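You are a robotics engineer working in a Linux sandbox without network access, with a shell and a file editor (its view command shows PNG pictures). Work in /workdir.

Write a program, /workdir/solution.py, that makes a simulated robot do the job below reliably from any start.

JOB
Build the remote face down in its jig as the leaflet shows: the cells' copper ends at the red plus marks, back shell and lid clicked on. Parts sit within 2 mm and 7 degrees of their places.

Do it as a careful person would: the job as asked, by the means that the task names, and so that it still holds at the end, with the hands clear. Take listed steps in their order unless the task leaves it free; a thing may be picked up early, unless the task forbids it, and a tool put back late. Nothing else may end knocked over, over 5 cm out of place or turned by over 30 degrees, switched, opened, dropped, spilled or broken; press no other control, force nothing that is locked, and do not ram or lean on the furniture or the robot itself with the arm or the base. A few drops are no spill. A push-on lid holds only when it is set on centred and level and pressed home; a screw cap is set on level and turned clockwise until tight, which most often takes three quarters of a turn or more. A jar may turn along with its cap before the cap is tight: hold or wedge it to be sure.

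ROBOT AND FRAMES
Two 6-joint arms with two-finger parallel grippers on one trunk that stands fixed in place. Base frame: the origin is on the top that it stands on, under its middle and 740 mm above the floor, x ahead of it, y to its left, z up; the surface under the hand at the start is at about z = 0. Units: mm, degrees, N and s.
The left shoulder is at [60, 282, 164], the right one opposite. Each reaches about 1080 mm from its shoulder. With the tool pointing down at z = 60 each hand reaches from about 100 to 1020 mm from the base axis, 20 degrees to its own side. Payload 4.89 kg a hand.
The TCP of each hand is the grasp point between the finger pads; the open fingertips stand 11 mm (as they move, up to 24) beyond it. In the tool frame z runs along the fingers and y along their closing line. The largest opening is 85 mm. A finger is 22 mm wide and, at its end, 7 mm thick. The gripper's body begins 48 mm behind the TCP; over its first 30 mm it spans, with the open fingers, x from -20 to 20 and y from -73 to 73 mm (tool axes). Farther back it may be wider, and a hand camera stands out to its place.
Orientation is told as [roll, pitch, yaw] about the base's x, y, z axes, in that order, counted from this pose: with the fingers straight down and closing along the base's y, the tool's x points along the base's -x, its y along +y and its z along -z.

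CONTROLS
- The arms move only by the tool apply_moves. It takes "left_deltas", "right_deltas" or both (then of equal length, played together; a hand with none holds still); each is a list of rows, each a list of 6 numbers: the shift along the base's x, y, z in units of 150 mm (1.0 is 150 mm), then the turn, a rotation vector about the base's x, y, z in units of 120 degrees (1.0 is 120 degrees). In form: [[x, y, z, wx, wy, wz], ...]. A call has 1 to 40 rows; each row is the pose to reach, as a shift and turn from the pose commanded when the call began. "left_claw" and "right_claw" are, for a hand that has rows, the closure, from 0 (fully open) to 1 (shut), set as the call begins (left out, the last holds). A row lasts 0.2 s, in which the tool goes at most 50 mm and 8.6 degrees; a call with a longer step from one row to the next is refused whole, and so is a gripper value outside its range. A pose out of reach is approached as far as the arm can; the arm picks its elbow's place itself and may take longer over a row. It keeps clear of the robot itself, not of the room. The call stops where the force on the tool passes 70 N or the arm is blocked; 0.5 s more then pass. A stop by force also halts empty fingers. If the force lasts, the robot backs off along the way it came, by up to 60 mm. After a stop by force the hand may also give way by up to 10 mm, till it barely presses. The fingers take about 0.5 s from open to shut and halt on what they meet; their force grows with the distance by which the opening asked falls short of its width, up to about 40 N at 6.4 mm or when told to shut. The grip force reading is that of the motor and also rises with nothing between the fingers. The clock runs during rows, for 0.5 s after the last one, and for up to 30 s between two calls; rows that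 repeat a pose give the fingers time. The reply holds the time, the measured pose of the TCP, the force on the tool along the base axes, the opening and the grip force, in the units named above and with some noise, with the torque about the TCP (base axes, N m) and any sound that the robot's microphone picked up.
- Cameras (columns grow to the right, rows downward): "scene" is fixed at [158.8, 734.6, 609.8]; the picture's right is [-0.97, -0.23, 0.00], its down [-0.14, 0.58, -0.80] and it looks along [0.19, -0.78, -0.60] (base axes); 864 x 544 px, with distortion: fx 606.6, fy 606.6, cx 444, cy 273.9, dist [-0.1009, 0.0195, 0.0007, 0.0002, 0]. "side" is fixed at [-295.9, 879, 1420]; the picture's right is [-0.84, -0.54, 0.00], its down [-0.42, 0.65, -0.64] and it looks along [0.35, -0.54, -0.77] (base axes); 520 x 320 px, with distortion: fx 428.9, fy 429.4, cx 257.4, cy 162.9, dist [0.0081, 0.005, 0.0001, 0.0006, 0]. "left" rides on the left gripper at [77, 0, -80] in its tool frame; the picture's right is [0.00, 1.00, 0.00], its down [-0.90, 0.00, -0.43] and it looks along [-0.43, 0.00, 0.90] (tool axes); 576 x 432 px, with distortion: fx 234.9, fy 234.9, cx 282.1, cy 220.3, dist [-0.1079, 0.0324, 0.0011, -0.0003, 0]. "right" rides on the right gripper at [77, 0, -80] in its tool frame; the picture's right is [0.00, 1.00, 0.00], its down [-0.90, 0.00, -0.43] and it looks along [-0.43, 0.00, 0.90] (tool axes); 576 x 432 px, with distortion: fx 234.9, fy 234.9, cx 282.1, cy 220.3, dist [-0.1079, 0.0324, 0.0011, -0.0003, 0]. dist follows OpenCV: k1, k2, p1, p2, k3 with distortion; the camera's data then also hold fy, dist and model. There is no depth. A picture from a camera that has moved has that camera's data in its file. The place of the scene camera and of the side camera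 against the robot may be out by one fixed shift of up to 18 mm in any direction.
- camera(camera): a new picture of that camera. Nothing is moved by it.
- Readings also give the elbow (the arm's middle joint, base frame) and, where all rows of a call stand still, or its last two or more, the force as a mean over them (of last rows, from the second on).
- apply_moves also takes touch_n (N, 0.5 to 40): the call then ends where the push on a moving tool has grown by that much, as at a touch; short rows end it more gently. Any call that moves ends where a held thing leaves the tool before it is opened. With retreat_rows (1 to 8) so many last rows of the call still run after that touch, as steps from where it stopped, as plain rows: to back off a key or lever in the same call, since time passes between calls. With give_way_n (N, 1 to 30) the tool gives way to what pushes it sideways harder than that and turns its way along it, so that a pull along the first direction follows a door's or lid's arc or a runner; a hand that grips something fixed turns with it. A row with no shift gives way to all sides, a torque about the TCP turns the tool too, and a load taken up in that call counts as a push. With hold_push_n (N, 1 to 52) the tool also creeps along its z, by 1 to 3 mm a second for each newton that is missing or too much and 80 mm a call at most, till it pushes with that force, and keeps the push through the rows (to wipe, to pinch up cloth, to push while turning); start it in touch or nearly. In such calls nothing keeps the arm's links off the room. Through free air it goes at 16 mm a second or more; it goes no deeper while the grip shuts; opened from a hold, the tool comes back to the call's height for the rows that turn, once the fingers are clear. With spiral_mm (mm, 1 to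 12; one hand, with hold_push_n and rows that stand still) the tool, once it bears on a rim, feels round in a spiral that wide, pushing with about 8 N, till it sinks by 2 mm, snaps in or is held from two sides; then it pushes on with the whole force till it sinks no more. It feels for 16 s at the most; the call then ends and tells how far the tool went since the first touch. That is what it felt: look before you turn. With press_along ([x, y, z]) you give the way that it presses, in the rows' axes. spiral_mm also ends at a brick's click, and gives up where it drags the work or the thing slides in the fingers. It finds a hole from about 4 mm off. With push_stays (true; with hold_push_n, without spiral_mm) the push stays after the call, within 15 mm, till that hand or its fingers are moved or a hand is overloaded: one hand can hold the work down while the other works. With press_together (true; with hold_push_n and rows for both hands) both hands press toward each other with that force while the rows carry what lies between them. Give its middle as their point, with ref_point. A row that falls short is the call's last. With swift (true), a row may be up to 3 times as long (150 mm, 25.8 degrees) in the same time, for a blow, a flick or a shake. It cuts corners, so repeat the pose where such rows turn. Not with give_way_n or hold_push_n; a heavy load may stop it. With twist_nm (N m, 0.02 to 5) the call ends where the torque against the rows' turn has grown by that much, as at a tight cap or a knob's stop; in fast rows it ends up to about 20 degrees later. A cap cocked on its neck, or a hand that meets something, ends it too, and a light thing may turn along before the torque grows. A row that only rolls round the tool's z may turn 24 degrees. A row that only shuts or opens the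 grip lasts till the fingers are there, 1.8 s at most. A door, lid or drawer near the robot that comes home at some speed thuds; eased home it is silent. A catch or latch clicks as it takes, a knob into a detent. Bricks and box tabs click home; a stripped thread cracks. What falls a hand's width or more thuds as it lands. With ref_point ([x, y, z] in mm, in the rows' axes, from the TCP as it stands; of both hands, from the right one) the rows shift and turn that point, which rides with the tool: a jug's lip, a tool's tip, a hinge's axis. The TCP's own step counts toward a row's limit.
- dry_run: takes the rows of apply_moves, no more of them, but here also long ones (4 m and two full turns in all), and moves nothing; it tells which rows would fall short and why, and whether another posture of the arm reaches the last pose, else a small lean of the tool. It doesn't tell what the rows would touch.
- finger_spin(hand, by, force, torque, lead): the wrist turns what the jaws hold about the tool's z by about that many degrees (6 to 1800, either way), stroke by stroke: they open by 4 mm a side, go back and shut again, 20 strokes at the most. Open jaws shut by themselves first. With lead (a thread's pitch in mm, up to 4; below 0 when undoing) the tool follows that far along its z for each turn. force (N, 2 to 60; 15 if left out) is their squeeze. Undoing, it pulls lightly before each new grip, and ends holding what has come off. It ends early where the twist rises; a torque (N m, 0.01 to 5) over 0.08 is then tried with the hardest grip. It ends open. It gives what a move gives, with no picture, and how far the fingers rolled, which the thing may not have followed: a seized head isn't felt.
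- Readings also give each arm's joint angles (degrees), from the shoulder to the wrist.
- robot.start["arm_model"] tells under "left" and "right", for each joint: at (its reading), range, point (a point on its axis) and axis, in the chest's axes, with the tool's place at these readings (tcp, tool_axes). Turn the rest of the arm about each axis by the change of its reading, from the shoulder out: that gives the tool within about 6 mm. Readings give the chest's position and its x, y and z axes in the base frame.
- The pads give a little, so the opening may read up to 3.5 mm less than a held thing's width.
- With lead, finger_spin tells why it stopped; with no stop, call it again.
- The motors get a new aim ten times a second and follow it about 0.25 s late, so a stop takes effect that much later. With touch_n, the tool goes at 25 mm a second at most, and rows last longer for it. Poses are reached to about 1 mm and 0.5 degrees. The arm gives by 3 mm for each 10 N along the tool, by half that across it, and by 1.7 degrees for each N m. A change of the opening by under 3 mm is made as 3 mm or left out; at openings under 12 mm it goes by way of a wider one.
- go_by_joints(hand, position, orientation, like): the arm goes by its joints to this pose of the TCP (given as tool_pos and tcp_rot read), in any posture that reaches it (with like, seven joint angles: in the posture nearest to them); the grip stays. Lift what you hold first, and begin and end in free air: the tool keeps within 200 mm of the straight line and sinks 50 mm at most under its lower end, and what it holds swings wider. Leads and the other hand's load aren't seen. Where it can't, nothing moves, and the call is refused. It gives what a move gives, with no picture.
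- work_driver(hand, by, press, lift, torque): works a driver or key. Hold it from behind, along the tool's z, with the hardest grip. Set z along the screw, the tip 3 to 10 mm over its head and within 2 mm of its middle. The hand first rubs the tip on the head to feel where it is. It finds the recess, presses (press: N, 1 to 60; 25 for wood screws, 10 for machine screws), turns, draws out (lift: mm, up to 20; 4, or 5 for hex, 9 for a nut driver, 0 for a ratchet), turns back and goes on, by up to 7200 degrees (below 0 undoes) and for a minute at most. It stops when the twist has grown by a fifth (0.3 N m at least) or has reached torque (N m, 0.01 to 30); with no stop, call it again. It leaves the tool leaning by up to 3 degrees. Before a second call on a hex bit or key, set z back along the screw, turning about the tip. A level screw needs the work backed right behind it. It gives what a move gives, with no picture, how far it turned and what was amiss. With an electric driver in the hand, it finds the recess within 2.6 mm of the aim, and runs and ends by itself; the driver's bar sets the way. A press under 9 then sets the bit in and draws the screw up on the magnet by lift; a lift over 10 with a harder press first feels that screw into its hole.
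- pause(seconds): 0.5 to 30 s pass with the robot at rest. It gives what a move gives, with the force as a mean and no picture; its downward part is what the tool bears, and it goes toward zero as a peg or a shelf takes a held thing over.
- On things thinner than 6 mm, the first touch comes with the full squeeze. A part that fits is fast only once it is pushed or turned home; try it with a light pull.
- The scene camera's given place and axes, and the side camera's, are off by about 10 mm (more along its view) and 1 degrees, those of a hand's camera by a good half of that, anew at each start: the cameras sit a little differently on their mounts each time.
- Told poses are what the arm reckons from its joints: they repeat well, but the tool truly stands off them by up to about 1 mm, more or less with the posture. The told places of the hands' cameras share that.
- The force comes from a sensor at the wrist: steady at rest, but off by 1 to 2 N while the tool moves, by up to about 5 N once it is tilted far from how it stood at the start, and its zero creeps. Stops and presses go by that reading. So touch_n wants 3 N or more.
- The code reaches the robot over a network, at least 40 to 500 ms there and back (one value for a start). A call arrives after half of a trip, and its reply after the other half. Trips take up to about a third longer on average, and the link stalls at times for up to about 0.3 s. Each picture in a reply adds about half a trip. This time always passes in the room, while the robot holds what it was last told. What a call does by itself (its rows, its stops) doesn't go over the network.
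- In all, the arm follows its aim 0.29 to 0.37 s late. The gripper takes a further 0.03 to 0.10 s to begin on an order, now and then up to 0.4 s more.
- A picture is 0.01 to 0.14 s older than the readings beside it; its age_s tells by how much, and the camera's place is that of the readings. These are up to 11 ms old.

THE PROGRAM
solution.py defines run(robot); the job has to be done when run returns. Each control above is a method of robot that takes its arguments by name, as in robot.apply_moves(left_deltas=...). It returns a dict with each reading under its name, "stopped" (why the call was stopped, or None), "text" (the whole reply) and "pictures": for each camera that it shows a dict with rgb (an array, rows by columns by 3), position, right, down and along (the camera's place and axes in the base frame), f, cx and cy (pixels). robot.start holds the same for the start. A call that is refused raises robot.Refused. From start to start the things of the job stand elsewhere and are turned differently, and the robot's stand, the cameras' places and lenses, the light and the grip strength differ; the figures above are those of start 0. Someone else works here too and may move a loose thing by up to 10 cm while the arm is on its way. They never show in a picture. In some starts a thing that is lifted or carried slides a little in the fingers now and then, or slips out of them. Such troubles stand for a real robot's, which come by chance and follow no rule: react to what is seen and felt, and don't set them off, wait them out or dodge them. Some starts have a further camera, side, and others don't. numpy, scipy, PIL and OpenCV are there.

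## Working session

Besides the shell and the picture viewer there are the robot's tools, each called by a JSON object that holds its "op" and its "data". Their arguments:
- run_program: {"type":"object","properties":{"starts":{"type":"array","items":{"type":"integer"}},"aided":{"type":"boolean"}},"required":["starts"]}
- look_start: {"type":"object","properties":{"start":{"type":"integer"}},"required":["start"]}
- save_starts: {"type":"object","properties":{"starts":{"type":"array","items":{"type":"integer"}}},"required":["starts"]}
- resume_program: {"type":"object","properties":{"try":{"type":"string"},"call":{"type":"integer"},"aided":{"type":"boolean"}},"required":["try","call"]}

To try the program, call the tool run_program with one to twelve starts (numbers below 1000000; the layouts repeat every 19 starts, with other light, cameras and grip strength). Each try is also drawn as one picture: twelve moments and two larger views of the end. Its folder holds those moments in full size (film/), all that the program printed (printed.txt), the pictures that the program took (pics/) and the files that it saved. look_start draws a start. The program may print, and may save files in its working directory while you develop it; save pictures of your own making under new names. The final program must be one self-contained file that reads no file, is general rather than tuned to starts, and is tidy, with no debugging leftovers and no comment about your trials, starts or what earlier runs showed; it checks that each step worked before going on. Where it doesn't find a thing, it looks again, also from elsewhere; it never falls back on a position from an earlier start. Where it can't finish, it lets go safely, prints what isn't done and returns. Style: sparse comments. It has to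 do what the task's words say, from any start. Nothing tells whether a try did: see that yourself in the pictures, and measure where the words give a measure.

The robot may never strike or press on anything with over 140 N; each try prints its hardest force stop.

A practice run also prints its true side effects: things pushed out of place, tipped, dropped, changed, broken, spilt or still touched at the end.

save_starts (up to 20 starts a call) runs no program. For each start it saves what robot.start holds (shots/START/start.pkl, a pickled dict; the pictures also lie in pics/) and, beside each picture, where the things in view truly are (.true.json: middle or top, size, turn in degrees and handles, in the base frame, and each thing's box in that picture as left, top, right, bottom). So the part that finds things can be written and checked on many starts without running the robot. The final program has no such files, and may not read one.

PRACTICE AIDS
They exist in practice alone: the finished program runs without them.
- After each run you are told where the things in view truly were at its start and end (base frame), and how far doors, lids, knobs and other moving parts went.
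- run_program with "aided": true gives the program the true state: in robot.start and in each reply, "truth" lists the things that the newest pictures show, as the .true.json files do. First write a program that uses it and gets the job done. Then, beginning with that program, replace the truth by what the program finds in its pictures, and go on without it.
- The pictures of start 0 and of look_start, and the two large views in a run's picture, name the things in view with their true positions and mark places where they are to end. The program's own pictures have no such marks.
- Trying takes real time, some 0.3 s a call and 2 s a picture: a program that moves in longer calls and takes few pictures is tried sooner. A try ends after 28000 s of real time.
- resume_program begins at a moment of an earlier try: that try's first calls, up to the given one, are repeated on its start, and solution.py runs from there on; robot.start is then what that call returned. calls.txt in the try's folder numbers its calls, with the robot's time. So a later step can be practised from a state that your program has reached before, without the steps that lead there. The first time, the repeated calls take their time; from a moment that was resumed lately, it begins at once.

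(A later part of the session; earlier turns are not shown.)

View /workdir/tmp/a.png

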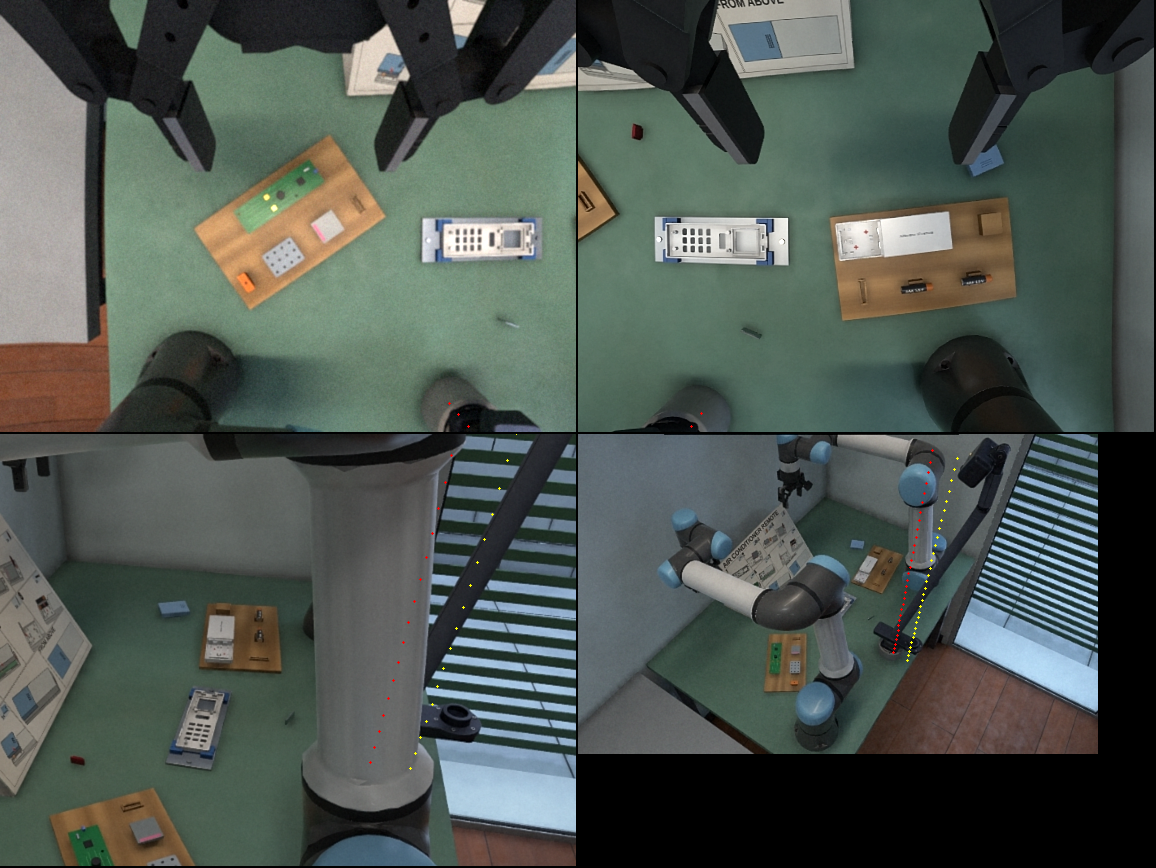

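```bash
cd /workdir && ls -la . src dev && cat build.sh && cat src/p1_geometry.py src/p2_models.py
```

```text
.:
total 100
drwxr-xr-x 10 agent agent  4096 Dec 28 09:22 .
drwxr-xr-x 22 root  root   4096 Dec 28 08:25 ..
drwxr-xr-x  2 agent agent  4096 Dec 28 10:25 __pycache__
-rwxr-xr-x  1 agent agent   125 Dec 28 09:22 build.sh
drwxr-xr-x  2 agent agent  4096 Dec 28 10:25 dev
drwxr-xr-x  2 agent agent  4096 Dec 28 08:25 pics
drwxr-xr-x 20 agent agent  4096 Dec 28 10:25 runs
drwxr-xr-x 21 agent agent  4096 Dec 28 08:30 shots
-rw-r--r--  1 agent agent 46344 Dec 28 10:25 solution.py
drwxr-xr-x  2 agent agent  4096 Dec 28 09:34 src
drwxr-xr-x  3 agent agent  4096 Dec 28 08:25 start0
drwxr-xr-x  2 agent agent  4096 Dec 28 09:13 tmp

dev:
total 128
drwxr-xr-x  2 agent agent 4096 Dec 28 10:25 .
drwxr-xr-x 10 agent agent 4096 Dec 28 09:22 ..
-rw-r--r--  1 agent agent  196 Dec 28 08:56 XL.pkl
-rw-r--r--  1 agent agent 4879 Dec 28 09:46 aid.py
-rw-r--r--  1 agent agent 7332 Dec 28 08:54 ba.py
-rw-r--r--  1 agent agent 3768 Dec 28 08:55 back.pkl
-rw-r--r--  1 agent agent 2130 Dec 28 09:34 dv.py
-rw-r--r--  1 agent agent  923 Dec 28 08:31 e1.py
-rw-r--r--  1 agent agent 1904 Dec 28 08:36 e2.py
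-rw-r--r--  1 agent agent 2100 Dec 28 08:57 e3.py
-rw-r--r--  1 agent agent 1947 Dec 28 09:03 e4.py
-rw-r--r--  1 agent agent 2722 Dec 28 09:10 e5.py
-rw-r--r--  1 agent agent 1801 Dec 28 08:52 geo0.py
-rw-r--r--  1 agent agent 2409 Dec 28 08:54 jig.pkl
-rw-r--r--  1 agent agent 1223 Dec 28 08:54 jig2.pkl
-rw-r--r--  1 agent agent 2858 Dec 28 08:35 lib0.py
-rw-r--r--  1 agent agent 1587 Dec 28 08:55 m_back.py
-rw-r--r--  1 agent agent 1964 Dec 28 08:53 m_jig.py
-rw-r--r--  1 agent agent  652 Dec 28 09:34 res.py
-rw-r--r--  1 agent agent  942 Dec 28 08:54 t1.py
-rw-r--r--  1 agent agent 1841 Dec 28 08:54 t2.py
-rw-r--r--  1 agent agent  786 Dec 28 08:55 t3.py
-rw-r--r--  1 agent agent 3359 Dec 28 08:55 t4.py
-rw-r--r--  1 agent agent 1743 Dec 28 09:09 t5.py
-rw-r--r--  1 agent agent 1184 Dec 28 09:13 t6.py
-rw-r--r--  1 agent agent 1712 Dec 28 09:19 t7.py
-rw-r--r--  1 agent agent 1644 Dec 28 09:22 t8.py
-rw-r--r--  1 agent agent  783 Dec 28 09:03 vw.py
-rw-r--r--  1 agent agent 1296 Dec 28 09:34 x1.py
-rw-r--r--  1 agent agent 1641 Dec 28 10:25 x2.py

src:
total 56
drwxr-xr-x  2 agent agent  4096 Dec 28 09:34 .
drwxr-xr-x 10 agent agent  4096 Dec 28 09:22 ..
-rw-r--r--  1 agent agent  3524 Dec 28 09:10 p1_geometry.py
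-rw-r--r--  1 agent agent  9301 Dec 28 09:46 p2_models.py
-rw-r--r--  1 agent agent  7063 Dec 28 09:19 p3_vision.py
-rw-r--r--  1 agent agent 10729 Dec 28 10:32 p4_motion.py
-rw-r--r--  1 agent agent  9045 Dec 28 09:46 p5_task.py
#!/bin/bash
# usage: build.sh [dev file]
cd /workdir; cat src/p[1-5]_*.py $1 > solution.py; python -m py_compile solution.py
"""Builds the remote in its jig with two arms, guided by the hand cameras and by touch.

Lengths are in mm and angles in degrees. Poses are 4x4 matrices.
"""
import itertools

import cv2
import numpy as np
from scipy import ndimage
from scipy.spatial.transform import Rotation


# ---------------------------------------------------------------- geometry

def pose(x=0.0, y=0.0, z=0.0, yaw=0.0, pitch=0.0, roll=0.0):
    T = np.eye(4)
    T[:3, :3] = Rotation.from_euler('xyz', [roll, pitch, yaw], degrees=True).as_matrix()
    T[:3, 3] = x, y, z
    return T


def twist(v):
    """Poses from shifts and rotation vectors, (..., 6)."""
    v = np.asarray(v, float)
    T = np.zeros(v.shape[:-1] + (4, 4))
    T[..., :3, :3] = Rotation.from_rotvec(v[..., 3:], degrees=True).as_matrix()
    T[..., :3, 3] = v[..., :3]
    T[..., 3, 3] = 1
    return T


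def untwist(T):
    return np.r_[T[:3, 3], Rotation.from_matrix(T[:3, :3]).as_rotvec(degrees=True)]


def inv(T):
    return np.linalg.inv(T)


def apply(T, points):
    return np.asarray(points, float) @ T[:3, :3].T + T[:3, 3]


def shifted(T, x=0.0, y=0.0, z=0.0):
    return pose(x, y, z) @ T


def wrap(angle):
    return (angle + 180.0) % 360.0 - 180.0


def norm(v):
    return np.linalg.norm(v, axis=-1)


def yaw_of(T):
    return np.degrees(np.arctan2(T[1, 0] - T[0, 1], T[0, 0] + T[1, 1]))


def tilt_of(T):
    return np.degrees(np.arccos(np.clip(T[2, 2], -1, 1)))


def turn_between(A, B):
    return norm(untwist(inv(A) @ B)[3:])


def levelled(T):
    return pose(*T[:3, 3], yaw_of(T))


DOWN = pose(pitch=180)
CAMERA_LEAN = 25.5
NOMINAL_MOUNT = pose(77, 0, -80, pitch=-CAMERA_LEAN) @ pose(yaw=90)
PAD_HALF, PAD_THICK = 11.0, 6.6
FULL_OPENING = 85.2


def tip_reach(opening):
    """How far the fingertips stand beyond the TCP."""
    return np.interp(opening, [0, 12.5, 17.2, 25.2, 38.5, 51.2, 60, 68.5, 77, 85.2],
                     [24.0, 24.5, 24.55, 24.25, 23.15, 21.15, 19.25, 17.05, 14.3, 11.1])


def mirrored(boxes, xs=(1,), ys=(1, -1)):
    return [sorted((b[0] * i, b[1] * i)) + sorted((b[2] * j, b[3] * j)) + list(b[4:])
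            for b in boxes for i in xs for j in ys]


def gripper_boxes(opening):
    """The gripper in its tool frame, as boxes (x0, x1, y0, y1, z0, z1)."""
    y, tip = opening / 2, tip_reach(opening)
    return np.array(mirrored([[-PAD_HALF, PAD_HALF, y, y + PAD_THICK, tip - 38, tip],
                              [-8, 8, y, y + 13.5, tip - 38, tip - 4.5],
                              [-19.5, 19.5, y + 1, y + 17, tip - 50, tip - 33],
                              [-15, 15, y + 1, y + 35, tip - 58, tip - 36],
                              [-20, 20, min(y, 12), 74, -70, tip - 52],
                              [-38, 38, 0, 45, -150, -52]]))


def blocked(points, eye, boxes, shrink=0.2):
    """Which points the boxes hide from the eye."""
    if not len(boxes):
        return np.zeros(len(points), bool)
    ray = (eye - points)[:, None] + 1e-9
    a = (boxes[:, 0::2] + shrink - points[:, None]) / ray
    b = (boxes[:, 1::2] - shrink - points[:, None]) / ray
    near, far = np.minimum(a, b).max(2), np.maximum(a, b).min(2)
    return ((far > np.maximum(near, 0)) & (near < 1)).any(1)


def distance_to(points, boxes):
    """Signed distance from each point to the nearest box."""
    d = np.maximum(boxes[:, 0::2] - points[:, None], points[:, None] - boxes[:, 1::2])
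    return (norm(np.maximum(d, 0)) + np.minimum(d.max(2), 0)).min(1)


class Stuck(Exception):
    """A step could not be done this time."""


# ---------------------------------------------------------------- models of the parts
# A part's x axis points to the remote's infrared end, its z axis up as it lies in the jig.

def line(a, b, gap=0.0, radius=0.0):
    """Edge samples: point, direction, facing normal, and the radius of a round outline."""
    a, b = np.array(a, float), np.array(b, float)
    length = norm(b - a)
    n = int(np.clip((length - 2 * gap) / 1.3, 1, 36))
    t = gap + (np.arange(n) + 0.5) / n * (length - 2 * gap)
    return [np.r_[a + s * (b - a) / length, (b - a) / length, 0, 0, 0, radius] for s in t]


def rectangle(x, y, z, half_x, half_y, gap=0.6):
    corners = [(x + i * half_x, y + j * half_y, z) for i, j in ((1, 1), (-1, 1), (-1, -1), (1, -1))]
    return [e for k in range(4) for e in line(corners[k - 1], corners[k], gap)]


def uprights(x0, x1, half_y, z0, z1):
    return [e for x in (x0, x1) for y in (-half_y, half_y) for e in line((x, y, z0), (x, y, z1), 0.8)]


def circle(x, y, z, radius, n=8):
    return [np.r_[x + radius * c, y + radius * s, z, -s, c, 0, 0, 0, 0, 0] for c, s in compass(n)]


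def hoop(x, radius):
    return [np.r_[x, radius * c, radius * s, 0, -s, c, 0, c, s, 0] for c, s in compass(20)]


def compass(n):
    angles = np.arange(n) * 2 * np.pi / n
    return np.c_[np.cos(angles), np.sin(angles)]


def both_sides(edges, xs=(1,)):
    return [e * np.r_[[i, j, 1] * 3, 1] for e in edges for i in xs for j in (1, -1)]


def plus_mark(x, y, z):
    arm = both_sides(line((1.2, 0.6, 0), (2.9, 0.6, 0)) + line((0.6, 1.2, 0), (0.6, 2.9, 0)), (1, -1))
    return [e + np.r_[x, y, z, np.zeros(7)] for e in arm * 3]


def patch(x0, x1, y0, y1, z, nx=3, ny=3):
    return [(x, y, z) for x in np.linspace(x0, x1, nx) for y in np.linspace(y0, y1, ny)]


def outline(colour, x0, x1, half_y, z0, z1, margin, weight=1.0):
    """Probes that expect the colour just inside a box's outline and not just outside it."""
    def ring(m, z):
        return (patch(x0 - m, x1 + m, -half_y - m, half_y + m, z, 7, 2)
                + patch(x0 - m, x1 + m, -half_y - m, half_y + m, z, 2, 7))
    return [(colour, weight, ring(-margin, z1)), (colour, -weight, ring(margin, z1), ring(margin, z0))]


class Model:
    """Edges for exact fits, boxes for hiding and collisions, colour probes for searches.

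    A probe is (colour, weight, points[, points]); of paired points the poorer match counts.
    """

    def __init__(self, name, edges, boxes, probes=(), symmetric=False):
        self.name, self.symmetric = name, symmetric
        self.edges = np.array(edges, float).reshape(-1, 10)
        self.boxes = np.array(boxes, float).reshape(-1, 6)
        self.probes = [(p[0], p[1], np.array(p[2:], float)) for p in probes]
        self.low, self.high = self.boxes[:, 0::2].min(0), self.boxes[:, 1::2].max(0)
        self.middle = (self.low + self.high) / 2

    def corners(self):
        return np.array(list(itertools.product(*zip(self.low, self.high))))


KEYS = [((i - 1.5) * 12.5, (j - 1) * 12.5) for i in range(4) for j in range(3)]

JIG = Model(
    'front shell',
    both_sides(line((61, 32.75, 13), (84, 32.75, 13), 0.6) + line((84, 13.7, 13), (84, 32.75, 13), 0.6)
               + line((61, 25.6, 13), (61, 32.75, 13), 0.6) + line((77, 13.7, 13), (84, 13.7, 13), 0.6)
               + line((84, 13.7, 4.6), (84, 32.75, 4.6), 0.6) + line((61, 25.6, 4.6), (61, 32.75, 4.6), 0.6)
               + uprights(61, 84, 32.75, 4.6, 13), (1, -1))
    + rectangle(0, 0, 4.6, 104.5, 34.2, 2)
    + [e for x, y in KEYS for e in rectangle(x - 31.2, y, 11, 3.5, 5, 2)]
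    + rectangle(9, 0, 11, 4.8, 11.3, 2) + rectangle(45, 0, 11, 15.4, 14.4, 2),
    [[-104.5, 104.5, -34.2, 34.2, 0, 4.6], [-76.4, 76.4, -25.2, 25.2, 9, 11]]
    + mirrored([[61, 84, 25.3, 32.75, 4.6, 13], [76.8, 84, 13.7, 32.75, 4.6, 13]], (1, -1))
    + mirrored([[-76.4, 76.4, 23.2, 25.2, 9, 16], [74.5, 76.4, 8.3, 25.2, 9, 16], [-76.4, -74.5, -1, 25.2, 9, 16],
                [24.7, 65.3, 17.3, 19.3, 9, 14], [24.7, 26.7, -1, 19.3, 9, 14], [63.3, 65.3, -1, 19.3, 9, 14],
                [69.3, 71.3, 5, 13.4, 9, 16], [18, 23, 10.5, 15.5, 9, 16.1], [-65.5, -60.5, 9.5, 14.5, 9, 16.1]]),
    [('navy', 2, [(i * x, j * y, 13) for i in (1, -1) for j in (1, -1)
                  for x, y in ((64, 29), (70, 29), (76, 29), (81, 29), (80.5, 22), (80.5, 16.5))]),
     ('navy', -1, [(i * x, j * y, 13) for i in (1, -1) for j in (1, -1) for x, y in ((54, 29), (92, 22), (70, 19), (81, 5))]),
     ('pale', 1, patch(-60, 14, -19, 19, 11, 8, 2) + [(x - 25, y, 11) for x, y in KEYS]),
     ('pale', -0.7, [(x - 31.2, y, 11) for x, y in KEYS])])

DISPLAY = Model(
    'display', rectangle(0, 0, 4.3, 18, 17) + rectangle(0, 0, 0, 18, 17) + rectangle(-15.25, 0, 4.8, 1.75, 14),
    [[-18, 18, -17, 17, 0, 4.3]],
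    outline('grey', -18, 18, 17, 0, 4.3, 2.5, 0.5)[1:]
    + [('pink', 1, patch(-15.2, -15.2, -12.5, 12.5, 4.6, 1, 8)),
       ('grey', 1, patch(-10, 15.5, -14.5, 14.5, 4.3, 4, 4))])

MAT = Model(
    'key mat',
    rectangle(0, 0, 3.3, 25, 19, 3) + rectangle(0, 0, 0, 25, 19, 3) + [e for x, y in KEYS for e in circle(x, y, 3.5, 1.75)],
    [[-25, 25, -19, 19, 0, 3.3], [-22, 22, -17, 17, -3, 0]],
    outline('grey', -25, 25, 19, 0, 3.3, 2.5)
    + [('grey', -1, [(x, y, 3.4) for x, y in KEYS]), ('grey', 1, patch(-12.5, 12.5, -6.25, 6.25, 3.3, 3, 2))],
    symmetric=True)

BUTTON = Model(
    'power button', rectangle(0, 0, 4, 6.5, 14, 2) + rectangle(0, 0, 0, 6.5, 14, 2) + circle(0, 0, 4.2, 1.75, 12),
    [[-6.4, 6.4, -13.8, 13.8, 0, 4], [-4.5, 4.5, -11, 11, -4, 0]],
    outline('orange', -6.4, 6.4, 13.8, 0, 4, 2) + [('orange', -0.3, [(0, 0, 4.1)])], symmetric=True)

WINDOW = Model(
    'red window',
    rectangle(-1.1, 0, 11.5, 1.2, 11) + rectangle(-1.1, 0, 0, 1.2, 11) + uprights(-2.3, 0.1, 11, 0, 11.5)
    + [e for z in (0, 11.5) for e in line((2.3, -8, z), (2.3, 8, z), 0.6)] + uprights(2.3, 2.3, 8, 0, 11.5),
    [[-2.3, 0.1, -11, 11, 0, 11.5], [-1, 2.3, -8, 8, 0, 11.5]],
    outline('red', -2.3, 2.3, 11, 0, 11.5, 1.5))

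BOARD = Model(
    'circuit board',
    rectangle(0, 0, 1.6, 67, 20, 2) + rectangle(0, 0, 0, 67, 20, 2) + both_sides(rectangle(-15, 9.5, 1.8, 3.25, 3.25) * 2)
    + circle(21.5, -13, 1.6, 1.8) + circle(-62, 12, 1.6, 1.8) + circle(3, 0, 9.6, 6, 24) + rectangle(38.5, 0, 3, 5.8, 5.8),
    [[-67, 67, -20, 20, 0, 1.6], [-2, 8, -5, 5, 1, 9.6], [32.7, 44.3, -5.8, 5.8, 1, 3]],
    outline('green', -67, 67, 20, 0, 1.6, 3)
    + [('green', -0.5, patch(-15, -15, -9.5, 9.5, 1.8, 1, 2) + patch(36, 41, -3, 3, 3, 2, 2) + [(3, 0, 9.6)]),
       ('green', 0.5, patch(15, 15, -9.5, 9.5, 1.6, 1, 2) + patch(-41, -36, -3, 3, 1.6, 2, 2))])

BACK = Model(
    'back shell',
    both_sides(line((-15.8, 25.2, 17.5), (76.4, 25.2, 17.5), 1) + line((-76.4, 25.2, 8.3), (-16, 25.2, 8.3), 1)
               + line((-76.4, 25.2, 0), (76.4, 25.2, 0), 1) + line((76.4, 0, 17.5), (76.4, 25.2, 17.5), 0.6)
               + line((-15.8, 0, 17.5), (-15.8, 25.2, 17.5), 0.6) + line((-76.4, 0, 8.3), (-76.4, 25.2, 8.3), 0.6)
               + line((-76.4, 0, 0), (-76.4, 25.2, 0), 0.6) + line((76.4, 8.3, 0), (76.4, 25.2, 0), 0.6))
    + uprights(76.4, 76.4, 25.2, 0, 17.5) + uprights(-76.4, -76.4, 25.2, 0, 8.3)
    + plus_mark(-36, 9.5, 5.1) + plus_mark(-52, -9.5, 5.1),
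    [[-15.8, 76.4, -25.2, 25.2, 0, 17.5], [-76.4, 0, -25.2, 25.2, 0, 5], [-76.4, -74.4, -25.2, 25.2, 0, 8.3],
     [-21.5, -15, -23, 23, 0, 14.7], [-72, -64.3, -17, 17, 0, 10.7], [-70, 70, -23, 23, -4, 0]]
    + mirrored([[-76.4, 0, 23.2, 25.2, 0, 8.3]]),
    outline('pale', -76.4, 76.4, 25.2, 0, 17.5, 4)[1:]
    + [('pale', 1, patch(-12, 73, -22, 22, 17.5, 7, 3) + patch(-73, -26, -21, 21, 7, 4, 2)),
       ('pale', -0.3, [(-36, 9.5, 5), (-52, -9.5, 5)]), ('pale', 0.3, [(36, -9.5, 17.5), (52, 9.5, 17.5)])])

PLATE = Model(
    'contact plate', rectangle(0, 0, 10.5, 1.0, 14.7) + rectangle(0, 0, 0, 1.5, 15),
    [[-1.5, 1.5, -15, 15, 0, 10.5]], symmetric=True)

CELL = Model(
    'cell', line((-22.25, 0, 0), (22.25, 0, 0), 1, 5.25) + line((-22.25, 0, 0), (22.25, 0, 0), 1, -5.25)
    + [e for x in (-22.25, 12.0, 21.0) for e in hoop(x, 5.25)],
    [[-22.25, 22.25, -3.6, 3.6, -3.6, 3.6], [-22.25, 22.25, -5.25, 5.25, -0.1, 0.1], [-22.25, 22.25, -0.1, 0.1, -5.25, 5.25]],
    [('black', 1, patch(-19, 9, -3.5, 3.5, 0, 7, 2)), ('copper', 1, patch(15.5, 19.5, -3, 3, 0, 2, 3)),
     ('black', -0.7, patch(-19, 9, -9, 9, 0, 7, 2) + patch(-27, -27, -3, 3, 0, 1, 4))])

LID = Model(
    'battery lid',
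    rectangle(0, 0, 9.2, 30, 25.1, 1) + both_sides(line((-30, 25.1, 0), (30, 25.1, 0), 1) + line((-30, 0, 0), (-30, 25.1, 0), 1))
    + uprights(-30, 30, 25.1, 0, 9.2),
    [[-30, 30, -25.1, 25.1, 0, 9.2], [-25, 25, -23, 23, -3.8, 0]],
    outline('blue', -30, 30, 25.1, 0, 9.2, 2.5))

LEAFLET = Model(
    'leaflet', [], [[-210, 210, -97 + 0.51 * z, 97, z, z + 15] for z in range(0, 265, 15)],
    [('pale', 1, [(x, -96 + 0.51 * z, z) for x in np.linspace(-202, 202, 9) for z in (8, 8, 60)]),
     ('pale', -1, patch(-200, 200, -106, -106, 0, 9, 1) + patch(-222, 222, -96, -92, 0, 2, 3))])


def finger_model(opening):
    y, tip = opening / 2, tip_reach(opening)
    edges = line((-PAD_HALF, y, tip - 34), (-PAD_HALF, y, tip - 4)) + line((-7, y, tip), (7, y, tip)) * 2
    return Model('fingers', both_sides(edges), gripper_boxes(opening)[:2])
```

```bash
cd /workdir && cat src/p3_vision.py src/p4_motion.py
```

```text
# ---------------------------------------------------------------- vision

# Colours as log ratios against the table: (red / green, blue / green, brightness), and their tolerances.
COLOURS = {
    'table': ((0.0, 0.0, 0.0), (0.16, 0.16, 0.7)),
}


class View:
    """A picture of a hand camera with the hand's pose."""

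    def __init__(self, picture, hand):
        self.hand, self.tool, self.opening = hand, hand.tool, hand.opening
        self.picture = picture
        self.rgb = picture['rgb'].astype(np.float32)
        self.gripper = gripper_boxes(self.opening)
        self.likeness_maps = {}
        self.colours = None

    @property
    def camera(self):
        return self.tool @ self.hand.mount

    def project(self, points, camera=None):
        C = self.camera if camera is None else camera
        p = (points - C[:3, 3]) @ C[:3, :3]
        depth = np.maximum(p[..., 2], 1e-3)
        x, y = np.clip(p[..., 0] / depth, -2, 2), np.clip(p[..., 1] / depth, -2, 2)
        k1, k2, p1, p2, k3 = self.picture['dist']
        r = x * x + y * y
        s = 1 + r * (k1 + r * (k2 + r * k3))
        return np.stack([self.picture['f'] * (x * s + 2 * p1 * x * y + p2 * (r + 2 * x * x)) + self.picture['cx'],
                         self.picture['fy'] * (y * s + p1 * (r + 2 * y * y) + 2 * p2 * x * y) + self.picture['cy']], -1)

    def on_plane(self, pixels, z):
        p = self.picture
        K = np.array([[p['f'], 0, p['cx']], [0, p['fy'], p['cy']], [0, 0, 1]])
        flat = cv2.undistortPoints(np.array(pixels, float).reshape(-1, 1, 2), K, np.array(p['dist']))[:, 0]
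        rays = np.c_[flat, np.ones(len(flat))] @ self.camera[:3, :3].T
        eye = self.camera[:3, 3]
        return eye + rays * ((eye[2] - z) / np.maximum(-rays[:, 2], 0.05))[:, None]

    def hidden(self, points, T, boxes):
        to_local = inv(T)
        return blocked(apply(to_local, points), apply(to_local, self.camera[:3, 3]), boxes)

    def find_edges(self, model, T, reach, screens=()):
        """For the model's visible edge samples: point, nearest edge pixel, edge normal and weight."""
        point, along, facing, radius = np.split(model.edges, [3, 6, 9], axis=1)
        ray = apply(inv(T), self.camera[:3, 3]) - point
        side = np.cross(along, ray)
        point = point + radius * side / norm(side)[:, None]
        world = apply(T, point)
        pixel = self.project(world)
        tangent = self.project(apply(T, point + 0.1 * along)) - pixel
        seen = (pixel > 10).all(1) & (pixel < np.array(self.rgb.shape[1::-1]) - 10).all(1) & (norm(tangent) > 0.03)
        seen &= (facing * ray).sum(1) >= 0.25 * norm(facing) * norm(ray)
        seen &= ~self.hidden(world, T, model.boxes)
        if model.name != 'fingers':
            seen &= ~self.hidden(world, self.tool, self.gripper + [-0.7, 0.7, 0, 0, 0, 0.5])
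        for other, at in screens:
            seen &= ~self.hidden(world, at, other.boxes + [-0.5, 0.5] * 3)
        point, pixel, tangent = point[seen], pixel[seen], tangent[seen]
        if not len(point):
            return point, pixel, tangent, np.zeros(0)
        tangent /= norm(tangent)[:, None]
        normal = tangent[:, ::-1] * [1, -1]
        offsets = np.arange(-reach - 1, reach + 1.01, 0.25)
        profile = 0
        for k in (-1, 0, 1):
            at = (pixel[:, None] + normal[:, None] * offsets[:, None] + k * tangent[:, None]).astype(np.float32)
            profile = profile + cv2.remap(self.rgb, at[..., 0], at[..., 1], cv2.INTER_CUBIC) / 3
        slope = 4 * norm(ndimage.gaussian_filter1d(profile, 2.0, axis=1, order=1, mode='nearest'))
        slope /= profile.mean((1, 2))[:, None] + 0.3 * self.rgb.mean()
        inner = offsets[1:-1]
        peak = (slope[:, 1:-1] >= slope[:, :-2]) & (slope[:, 1:-1] > slope[:, 2:]) & (abs(inner) <= reach)
        merit = peak * slope[:, 1:-1] * np.exp(-0.5 * (inner / (0.6 * reach)) ** 2)
        best = merit.argmax(1) + 1
        a, b, c = (slope[np.arange(len(best)), best + k] for k in (-1, 0, 1))
        shift = offsets[best] + 0.125 * np.clip((a - c) / np.minimum(a - 2 * b + c, -1e-9), -1, 1)
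        return point, pixel + normal * shift[:, None], normal, (merit.max(1) > 0) * np.clip((b - 0.03) / 0.15, 0, 1)

    def edge_errors(self, found, T, camera=None):
        point, pixel, normal, _ = found
        return ((self.project(apply(T, point), camera) - pixel) * normal).sum(1)


def solve(errors, weights, x, spread, scale, rounds=3):
    """Robust Gauss-Newton steps with a prior around zero; returns the solution and its covariance."""
    prior = 0.5 / np.asarray(spread, float) ** 2
    for _ in range(rounds):
        e = errors(x)
        J = np.array([(errors(x + 1e-3 * d) - e) * 1e3 for d in np.eye(len(x))]).T
        w = weights / (1 + (e / scale) ** 2)
        H = J.T @ (J * w[:, None]) + np.diag(prior)
        x = x - np.linalg.solve(H, J.T @ (w * e) + prior * x)
    return x, inv(H)


def fit_edges(model, guess, views, spread, screens=(), reaches=(4, 3, 2, 1.5, 1.5), prior=None):
    """Refines a pose; also returns the share of the visible edges that lie where the model has them."""
    prior = guess if prior is None else prior
    x = untwist(inv(prior) @ guess)
    for reach in reaches:
        found = [view.find_edges(model, prior @ twist(x), reach, screens) for view in views]
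        weights = np.concatenate([f[3] for f in found])
        if weights.sum() < 5:
            return guess, 0.0

        def errors(x):
            T = prior @ twist(x)
            return np.concatenate([view.edge_errors(f, T) for view, f in zip(views, found)])
        x, _ = solve(errors, weights, x, spread, max(0.35, reach / 4))
    return prior @ twist(x), float(np.mean(weights * np.exp(-0.5 * (errors(x) / 0.5) ** 2)))


def fit_mount(hand, views, jig_poses):
    """Finds how the camera truly sits on the hand, from views of the jig and of the fingers."""
    jig = pose(*np.mean([T[:2, 3] for T in jig_poses], 0), 0, yaw_of(jig_poses[0]))
    spread = [20, 20, 0.4, 0.1, 0.1, 5, 10, 10, 10, 2, 2, 2]
    x = np.zeros(12)
    jig_edges = [view.find_edges(JIG, T, 1.5) for view, T in zip(views, jig_poses)]
    finger_edges = []
    for scale, reach in ((30, 0), (3, 0), (0.7, 3), (0.5, 2), (0.35, 1.5), (0.35, 1.5)):
        if reach:
            jig_edges = [view.find_edges(JIG, jig @ twist(x[:6]), reach) for view in views]
            finger_edges = [view.find_edges(finger_model(view.opening), view.tool, reach) for view in views]

        def errors(x):
            T, mount = jig @ twist(x[:6]), NOMINAL_MOUNT @ twist(x[6:])
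            return np.concatenate([v.edge_errors(f, T, v.tool @ mount) for v, f in zip(views, jig_edges)]
                                  + [v.edge_errors(f, v.tool, v.tool @ mount) for v, f in zip(views, finger_edges)])
        weights = np.concatenate([f[3] for f in jig_edges + finger_edges])
        x, _ = solve(errors, weights, x, spread, scale)
        hand.mount = NOMINAL_MOUNT @ twist(x[6:])
    return jig @ twist(x[:6]), float(np.mean(weights * np.exp(-0.5 * (errors(x) / 0.5) ** 2)))


# ---------------------------------------------------------------- arms

SHOULDER_Z, UPPER_ARM, FOREARM, WRIST_LENGTH, WRIST_OFFSET = 164.0, 425.0, 392.0, 242.0, 134.0
ROW_SHIFT, ROW_TURN = 40.0, 8.0
TRAVEL_Z = 47.0
DETOURS = [(0, 0, 0), (70, 0, 0), (-70, 0, 0), (150, 0, 0), (-150, 0, 0), (0, 0, 150), (70, 0, 200), (-100, 0, 200)]


def tool_at(x, y, z, yaw=0.0, lean=0.0):
    """A tool pose; a positive lean swings the fingers toward the camera's side."""
    return pose(x, y, z, yaw, lean) @ DOWN


def split_turn(T):
    """A tool's turn about the vertical, and the tilt (rotation vector) that remains."""
    upright = T @ DOWN
    yaw = yaw_of(upright)
    return yaw, untwist(pose(yaw=-yaw) @ upright)[3:]


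def chain(a, b, radius, n):
    return np.c_[np.linspace(a, b, n), np.full(n, radius)]


MAST = np.vstack([chain((0, 0, 20), (0, 0, 100), 60, 3), chain((-60, 0, 130), (-60, 0, 1000), 20, 30)])


class Link:
    """Passes calls to the robot and keeps its newest readings."""

    def __init__(self, robot):
        self.robot = robot
        self.readings = dict(robot.start)

    def call(self, control, **arguments):
        try:
            reply = getattr(self.robot, control)(**arguments)
        except self.robot.Refused as refusal:
            raise Stuck(f'{control} was refused: {refusal}')
        self.readings.update(reply)
        return reply


class Room:
    """What the arms must keep clear of. Until it has been seen, they stay close to their bases."""

    def __init__(self):
        self.right, self.front = -545.0, 690.0
        self.leaflet = None

    def clearance(self, balls):
        p, radius = balls[:, :3], balls[:, 3]
        if self.leaflet is None:
            leaflet = distance_to(p, np.array([[430, 800, -500, 500, 0, 270.0]]))
        else:
            leaflet = distance_to(apply(inv(self.leaflet), p), LEAFLET.boxes)
        return (np.minimum.reduce([p[:, 1] - self.right, self.front - p[:, 0], leaflet]) - radius).min()


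class Hand:
    def __init__(self, link, room, name):
        self.link, self.room, self.name = link, room, name
        self.side = 1 if name == 'left' else -1
        self.base = np.array(link.readings['arm_model'][name]['point'][0][:2])
        self.mount = NOMINAL_MOUNT.copy()
        self.other = None
        self.load = None
        self.rest = pose(*self.base, 0, -62 * self.side) @ tool_at(235, -WRIST_OFFSET * self.side, 700)

    def read(self, what):
        return np.array(self.link.readings[f'{self.name}_{what}'], float)

    @property
    def tool(self):
        roll, pitch, yaw = self.read('tcp_rot')
        return pose(*self.read('tool_pos'), yaw, pitch, roll) @ DOWN

    @property
    def opening(self):
        return float(self.read('gripper_width'))

    def heading(self, T):
        d = T[:2, 3] - WRIST_LENGTH * T[:2, 2] - self.base
        return np.degrees(np.arctan2(d[1], d[0]) + self.side * np.arcsin(min(1.0, WRIST_OFFSET / norm(d))))

    def wrist_turn(self, T):
        return wrap(split_turn(T)[0] - self.heading(T))

    def arm_balls(self, T):
        """Balls (x, y, z, radius) that cover the arm with its tool at T, or None out of reach."""
        h = np.radians(self.heading(T))
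        ahead, inward = np.array([np.cos(h), np.sin(h), 0]), self.side * np.array([np.sin(h), -np.cos(h), 0])
        shoulder = np.r_[self.base, SHOULDER_Z]
        wrist = T[:3, 3] - WRIST_LENGTH * T[:3, 2]
        link = self.side * np.cross(inward, T[:3, 2])
        knuckle = wrist - 100 * link / norm(link)
        out, up = (knuckle - shoulder) @ ahead, knuckle[2] - SHOULDER_Z
        span = np.hypot(out, up)
        roll = np.degrees(np.arctan2(link @ T[:3, 1], -link @ T[:3, 0]))
        if span > UPPER_ARM + FOREARM - 6 or norm(wrist[:2] - self.base) < 242 or abs(roll) > 170 or norm(link) < 0.25:
            return None
        lift = np.arctan2(out, up) - np.arccos((UPPER_ARM ** 2 + span ** 2 - FOREARM ** 2) / (2 * UPPER_ARM * span))
        elbow = shoulder + UPPER_ARM * (np.sin(lift) * ahead + [0, 0, np.cos(lift)])
        end = knuckle - WRIST_OFFSET * inward
        return np.vstack([chain(shoulder - [0, 0, 140], shoulder + [0, 0, 20], 62, 4),
                          chain(shoulder, shoulder + 155 * inward, 60, 4),
                          chain(shoulder + 138 * inward, elbow + 138 * inward, 50, 8),
                          chain(elbow + 25 * inward, elbow + 147 * inward, 58, 3), chain(elbow, end, 42, 8),
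                          chain(end - 15 * inward, knuckle, 42, 4), chain(knuckle, wrist, 42, 3),
                          chain(wrist - 20 * T[:3, 2], T[:3, 3] - 80 * T[:3, 2], 42, 5)])

    def hand_balls(self, T, opening):
        y, tip = opening / 2, tip_reach(opening)
        balls = [(77, 0, -92, 32), (45, 0, -105, 30)]
        for s in (1, -1):
            balls += [(0, s * (y + 4), tip - 8, 13), (0, s * (y + 8), tip - 28, 16), (0, s * (y + 14), tip - 48, 22),
                      (0, s * (y / 2 + 28), -50, 24)]
        if self.load:
            model, held = self.load
            balls += [(*p, 3) for p in apply(held, model.corners())]
        balls = np.array(balls, float)
        return np.c_[apply(T, balls[:, :3]), balls[:, 3]]

    def clearance(self, T, opening=None, other_at=None):
        """Room to spare with the tool at T; below zero where the pose can't be taken."""
        arm = self.arm_balls(T)
        if arm is None:
            return -np.inf
        balls = np.vstack([arm, self.hand_balls(T, self.opening if opening is None else opening)])
        other = self.other.arm_balls(self.other.tool if other_at is None else other_at)
        body = MAST if other is None else np.vstack([MAST, other])
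        between = norm(balls[:, None, :3] - body[:, :3]) - balls[:, None, 3] - body[:, 3]
        return min(self.room.clearance(balls), between.min(), (arm[8:-5, 2] - arm[8:-5, 3]).min() - 25)

    def between(self, A, B, step=ROW_SHIFT, turn=ROW_TURN, detour=(0, 0, 0)):
        """Poses from A to B; the wrist turns the way that keeps it off its stop."""
        (yaw_a, tilt_a), (yaw_b, tilt_b) = split_turn(A), split_turn(B)
        way, swing = B[:3, 3] - A[:3, 3], wrap(yaw_b - yaw_a)
        if norm(way[:2]) > 30 or abs(swing) > 10:
            swing = self.heading(B) + self.wrist_turn(B) - self.heading(A) - self.wrist_turn(A)
        t = np.linspace(0, 1, 101)[:, None]
        curve = A[:3, 3] + t * way + np.sin(np.pi * t) * detour
        speed = 100 * norm(np.diff(curve, axis=0)).max()
        n = int(np.ceil(max(speed / step, np.hypot(swing, norm(tilt_b - tilt_a)) / turn, 1)))
        return [pose(*(A[:3, 3] + t * way + np.sin(np.pi * t) * np.array(detour)), yaw_a + t * swing)
                @ twist(np.r_[0, 0, 0, tilt_a + t * (tilt_b - tilt_a)]) @ DOWN for t in np.arange(1, n + 1) / n]

    def raised(self, T):
        """T, lifted till the fingers and their load pass over everything that lies on the table."""
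        lowest = apply(T, [[x, y, tip_reach(0)] for x in (-11, 11) for y in (-20, 20)])[:, 2].min()
        if self.load:
            lowest = min(lowest, apply(T @ self.load[1], self.load[0].corners())[:, 2].min())
        return shifted(T, z=max(0.0, TRAVEL_Z - lowest))

    def route(self, goal, start=None, other_at=None, opening=None):
        """Poses that lead up, across and down to the goal, or None where every way is blocked."""
        start = self.tool if start is None else start
        A, B = self.raised(start), self.raised(goal)
        step = ROW_SHIFT * (0.6 if self.load else 1)
        ends = min(self.clearance(T, opening, other_at) for T in (A, B))
        best, most = None, min(0.0, self.clearance(A, opening, other_at) - 1)
        for detour in DETOURS:
            across = self.between(A, B, step, detour=detour)
            room = min(self.clearance(T, opening, other_at) for T in across)
            if room > most:
                best, most = across, room
            if room >= min(25, ends - 3):
                break
        if best is None:
            return None
        up = self.between(start, A, 15) if A[2, 3] > start[2, 3] + 0.5 else []
        down = self.between(B, goal, 15) if B[2, 3] > goal[2, 3] + 0.01 else []
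        return up + best + down

    @staticmethod
    def rows(start, poses):
        return [[*((T[:3, 3] - start[:3, 3]) / 150), *(untwist(T @ inv(start))[3:] / 120)] for T in poses]

    def reaches(self, *routes):
        """Asks the robot whether the arm gets along these routes."""
        poses = [T for route in routes for T in route[::-max(1, len(route) // 8)][::-1]]
        rows = self.rows(self.tool, poses)
        return 'every row is in reach' in self.link.call('dry_run', **{self.name + '_deltas': rows})['text']

    def play(self, poses, opening=None, **options):
        """Runs through the poses; returns why it was stopped, or None."""
        if opening is not None:
            options[self.name + '_claw'] = float(np.clip(1 - opening / FULL_OPENING, 0, 1))
        start = self.tool
        for i in range(0, len(poses), 40):
            chunk = poses[i:i + 40]
            reply = self.link.call('apply_moves', **{self.name + '_deltas': self.rows(start, chunk)}, **options)
            if reply['stopped']:
                return reply['stopped']
            start = chunk[-1]
        return None

    def follow(self, poses, opening=None):
        stopped = self.play(poses + poses[-1:], opening)
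        if stopped:
            raise Stuck(stopped)
        if norm(self.tool[:3, 3] - poses[-1][:3, 3]) > 6:
            raise Stuck(f'the {self.name} arm fell short')

    def move(self, goal, step=15.0, opening=None):
        self.follow(self.between(self.tool, goal, step), opening)

    def travel(self, goal, opening=None):
        poses = self.route(goal, opening=opening)
        if poses is None:
            raise Stuck(f'the {self.name} arm has no free way')
        self.follow(poses, opening)

    def feel(self, goal, force, step=3.0, opening=None):
        """Moves till the push has grown by the force; tells whether it has."""
        stopped = self.play(self.between(self.tool, goal, step) + [goal], opening, touch_n=force)
        if stopped and 'as much as was asked' not in stopped:
            raise Stuck(stopped)
        return bool(stopped)

    def grip(self, opening):
        self.play([self.tool] * 2, opening)

    def look(self):
        return View(self.link.call('camera', camera=self.name)['pictures'][self.name], self)

    def looking_at(self, target, distance, yaw=0.0, lean=CAMERA_LEAN):
        """The tool pose that has the target on the camera's axis."""
        T = tool_at(0, 0, 0, yaw, lean)
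        return shifted(T, *(target - apply(T @ self.mount, [0, 0, distance])))
```

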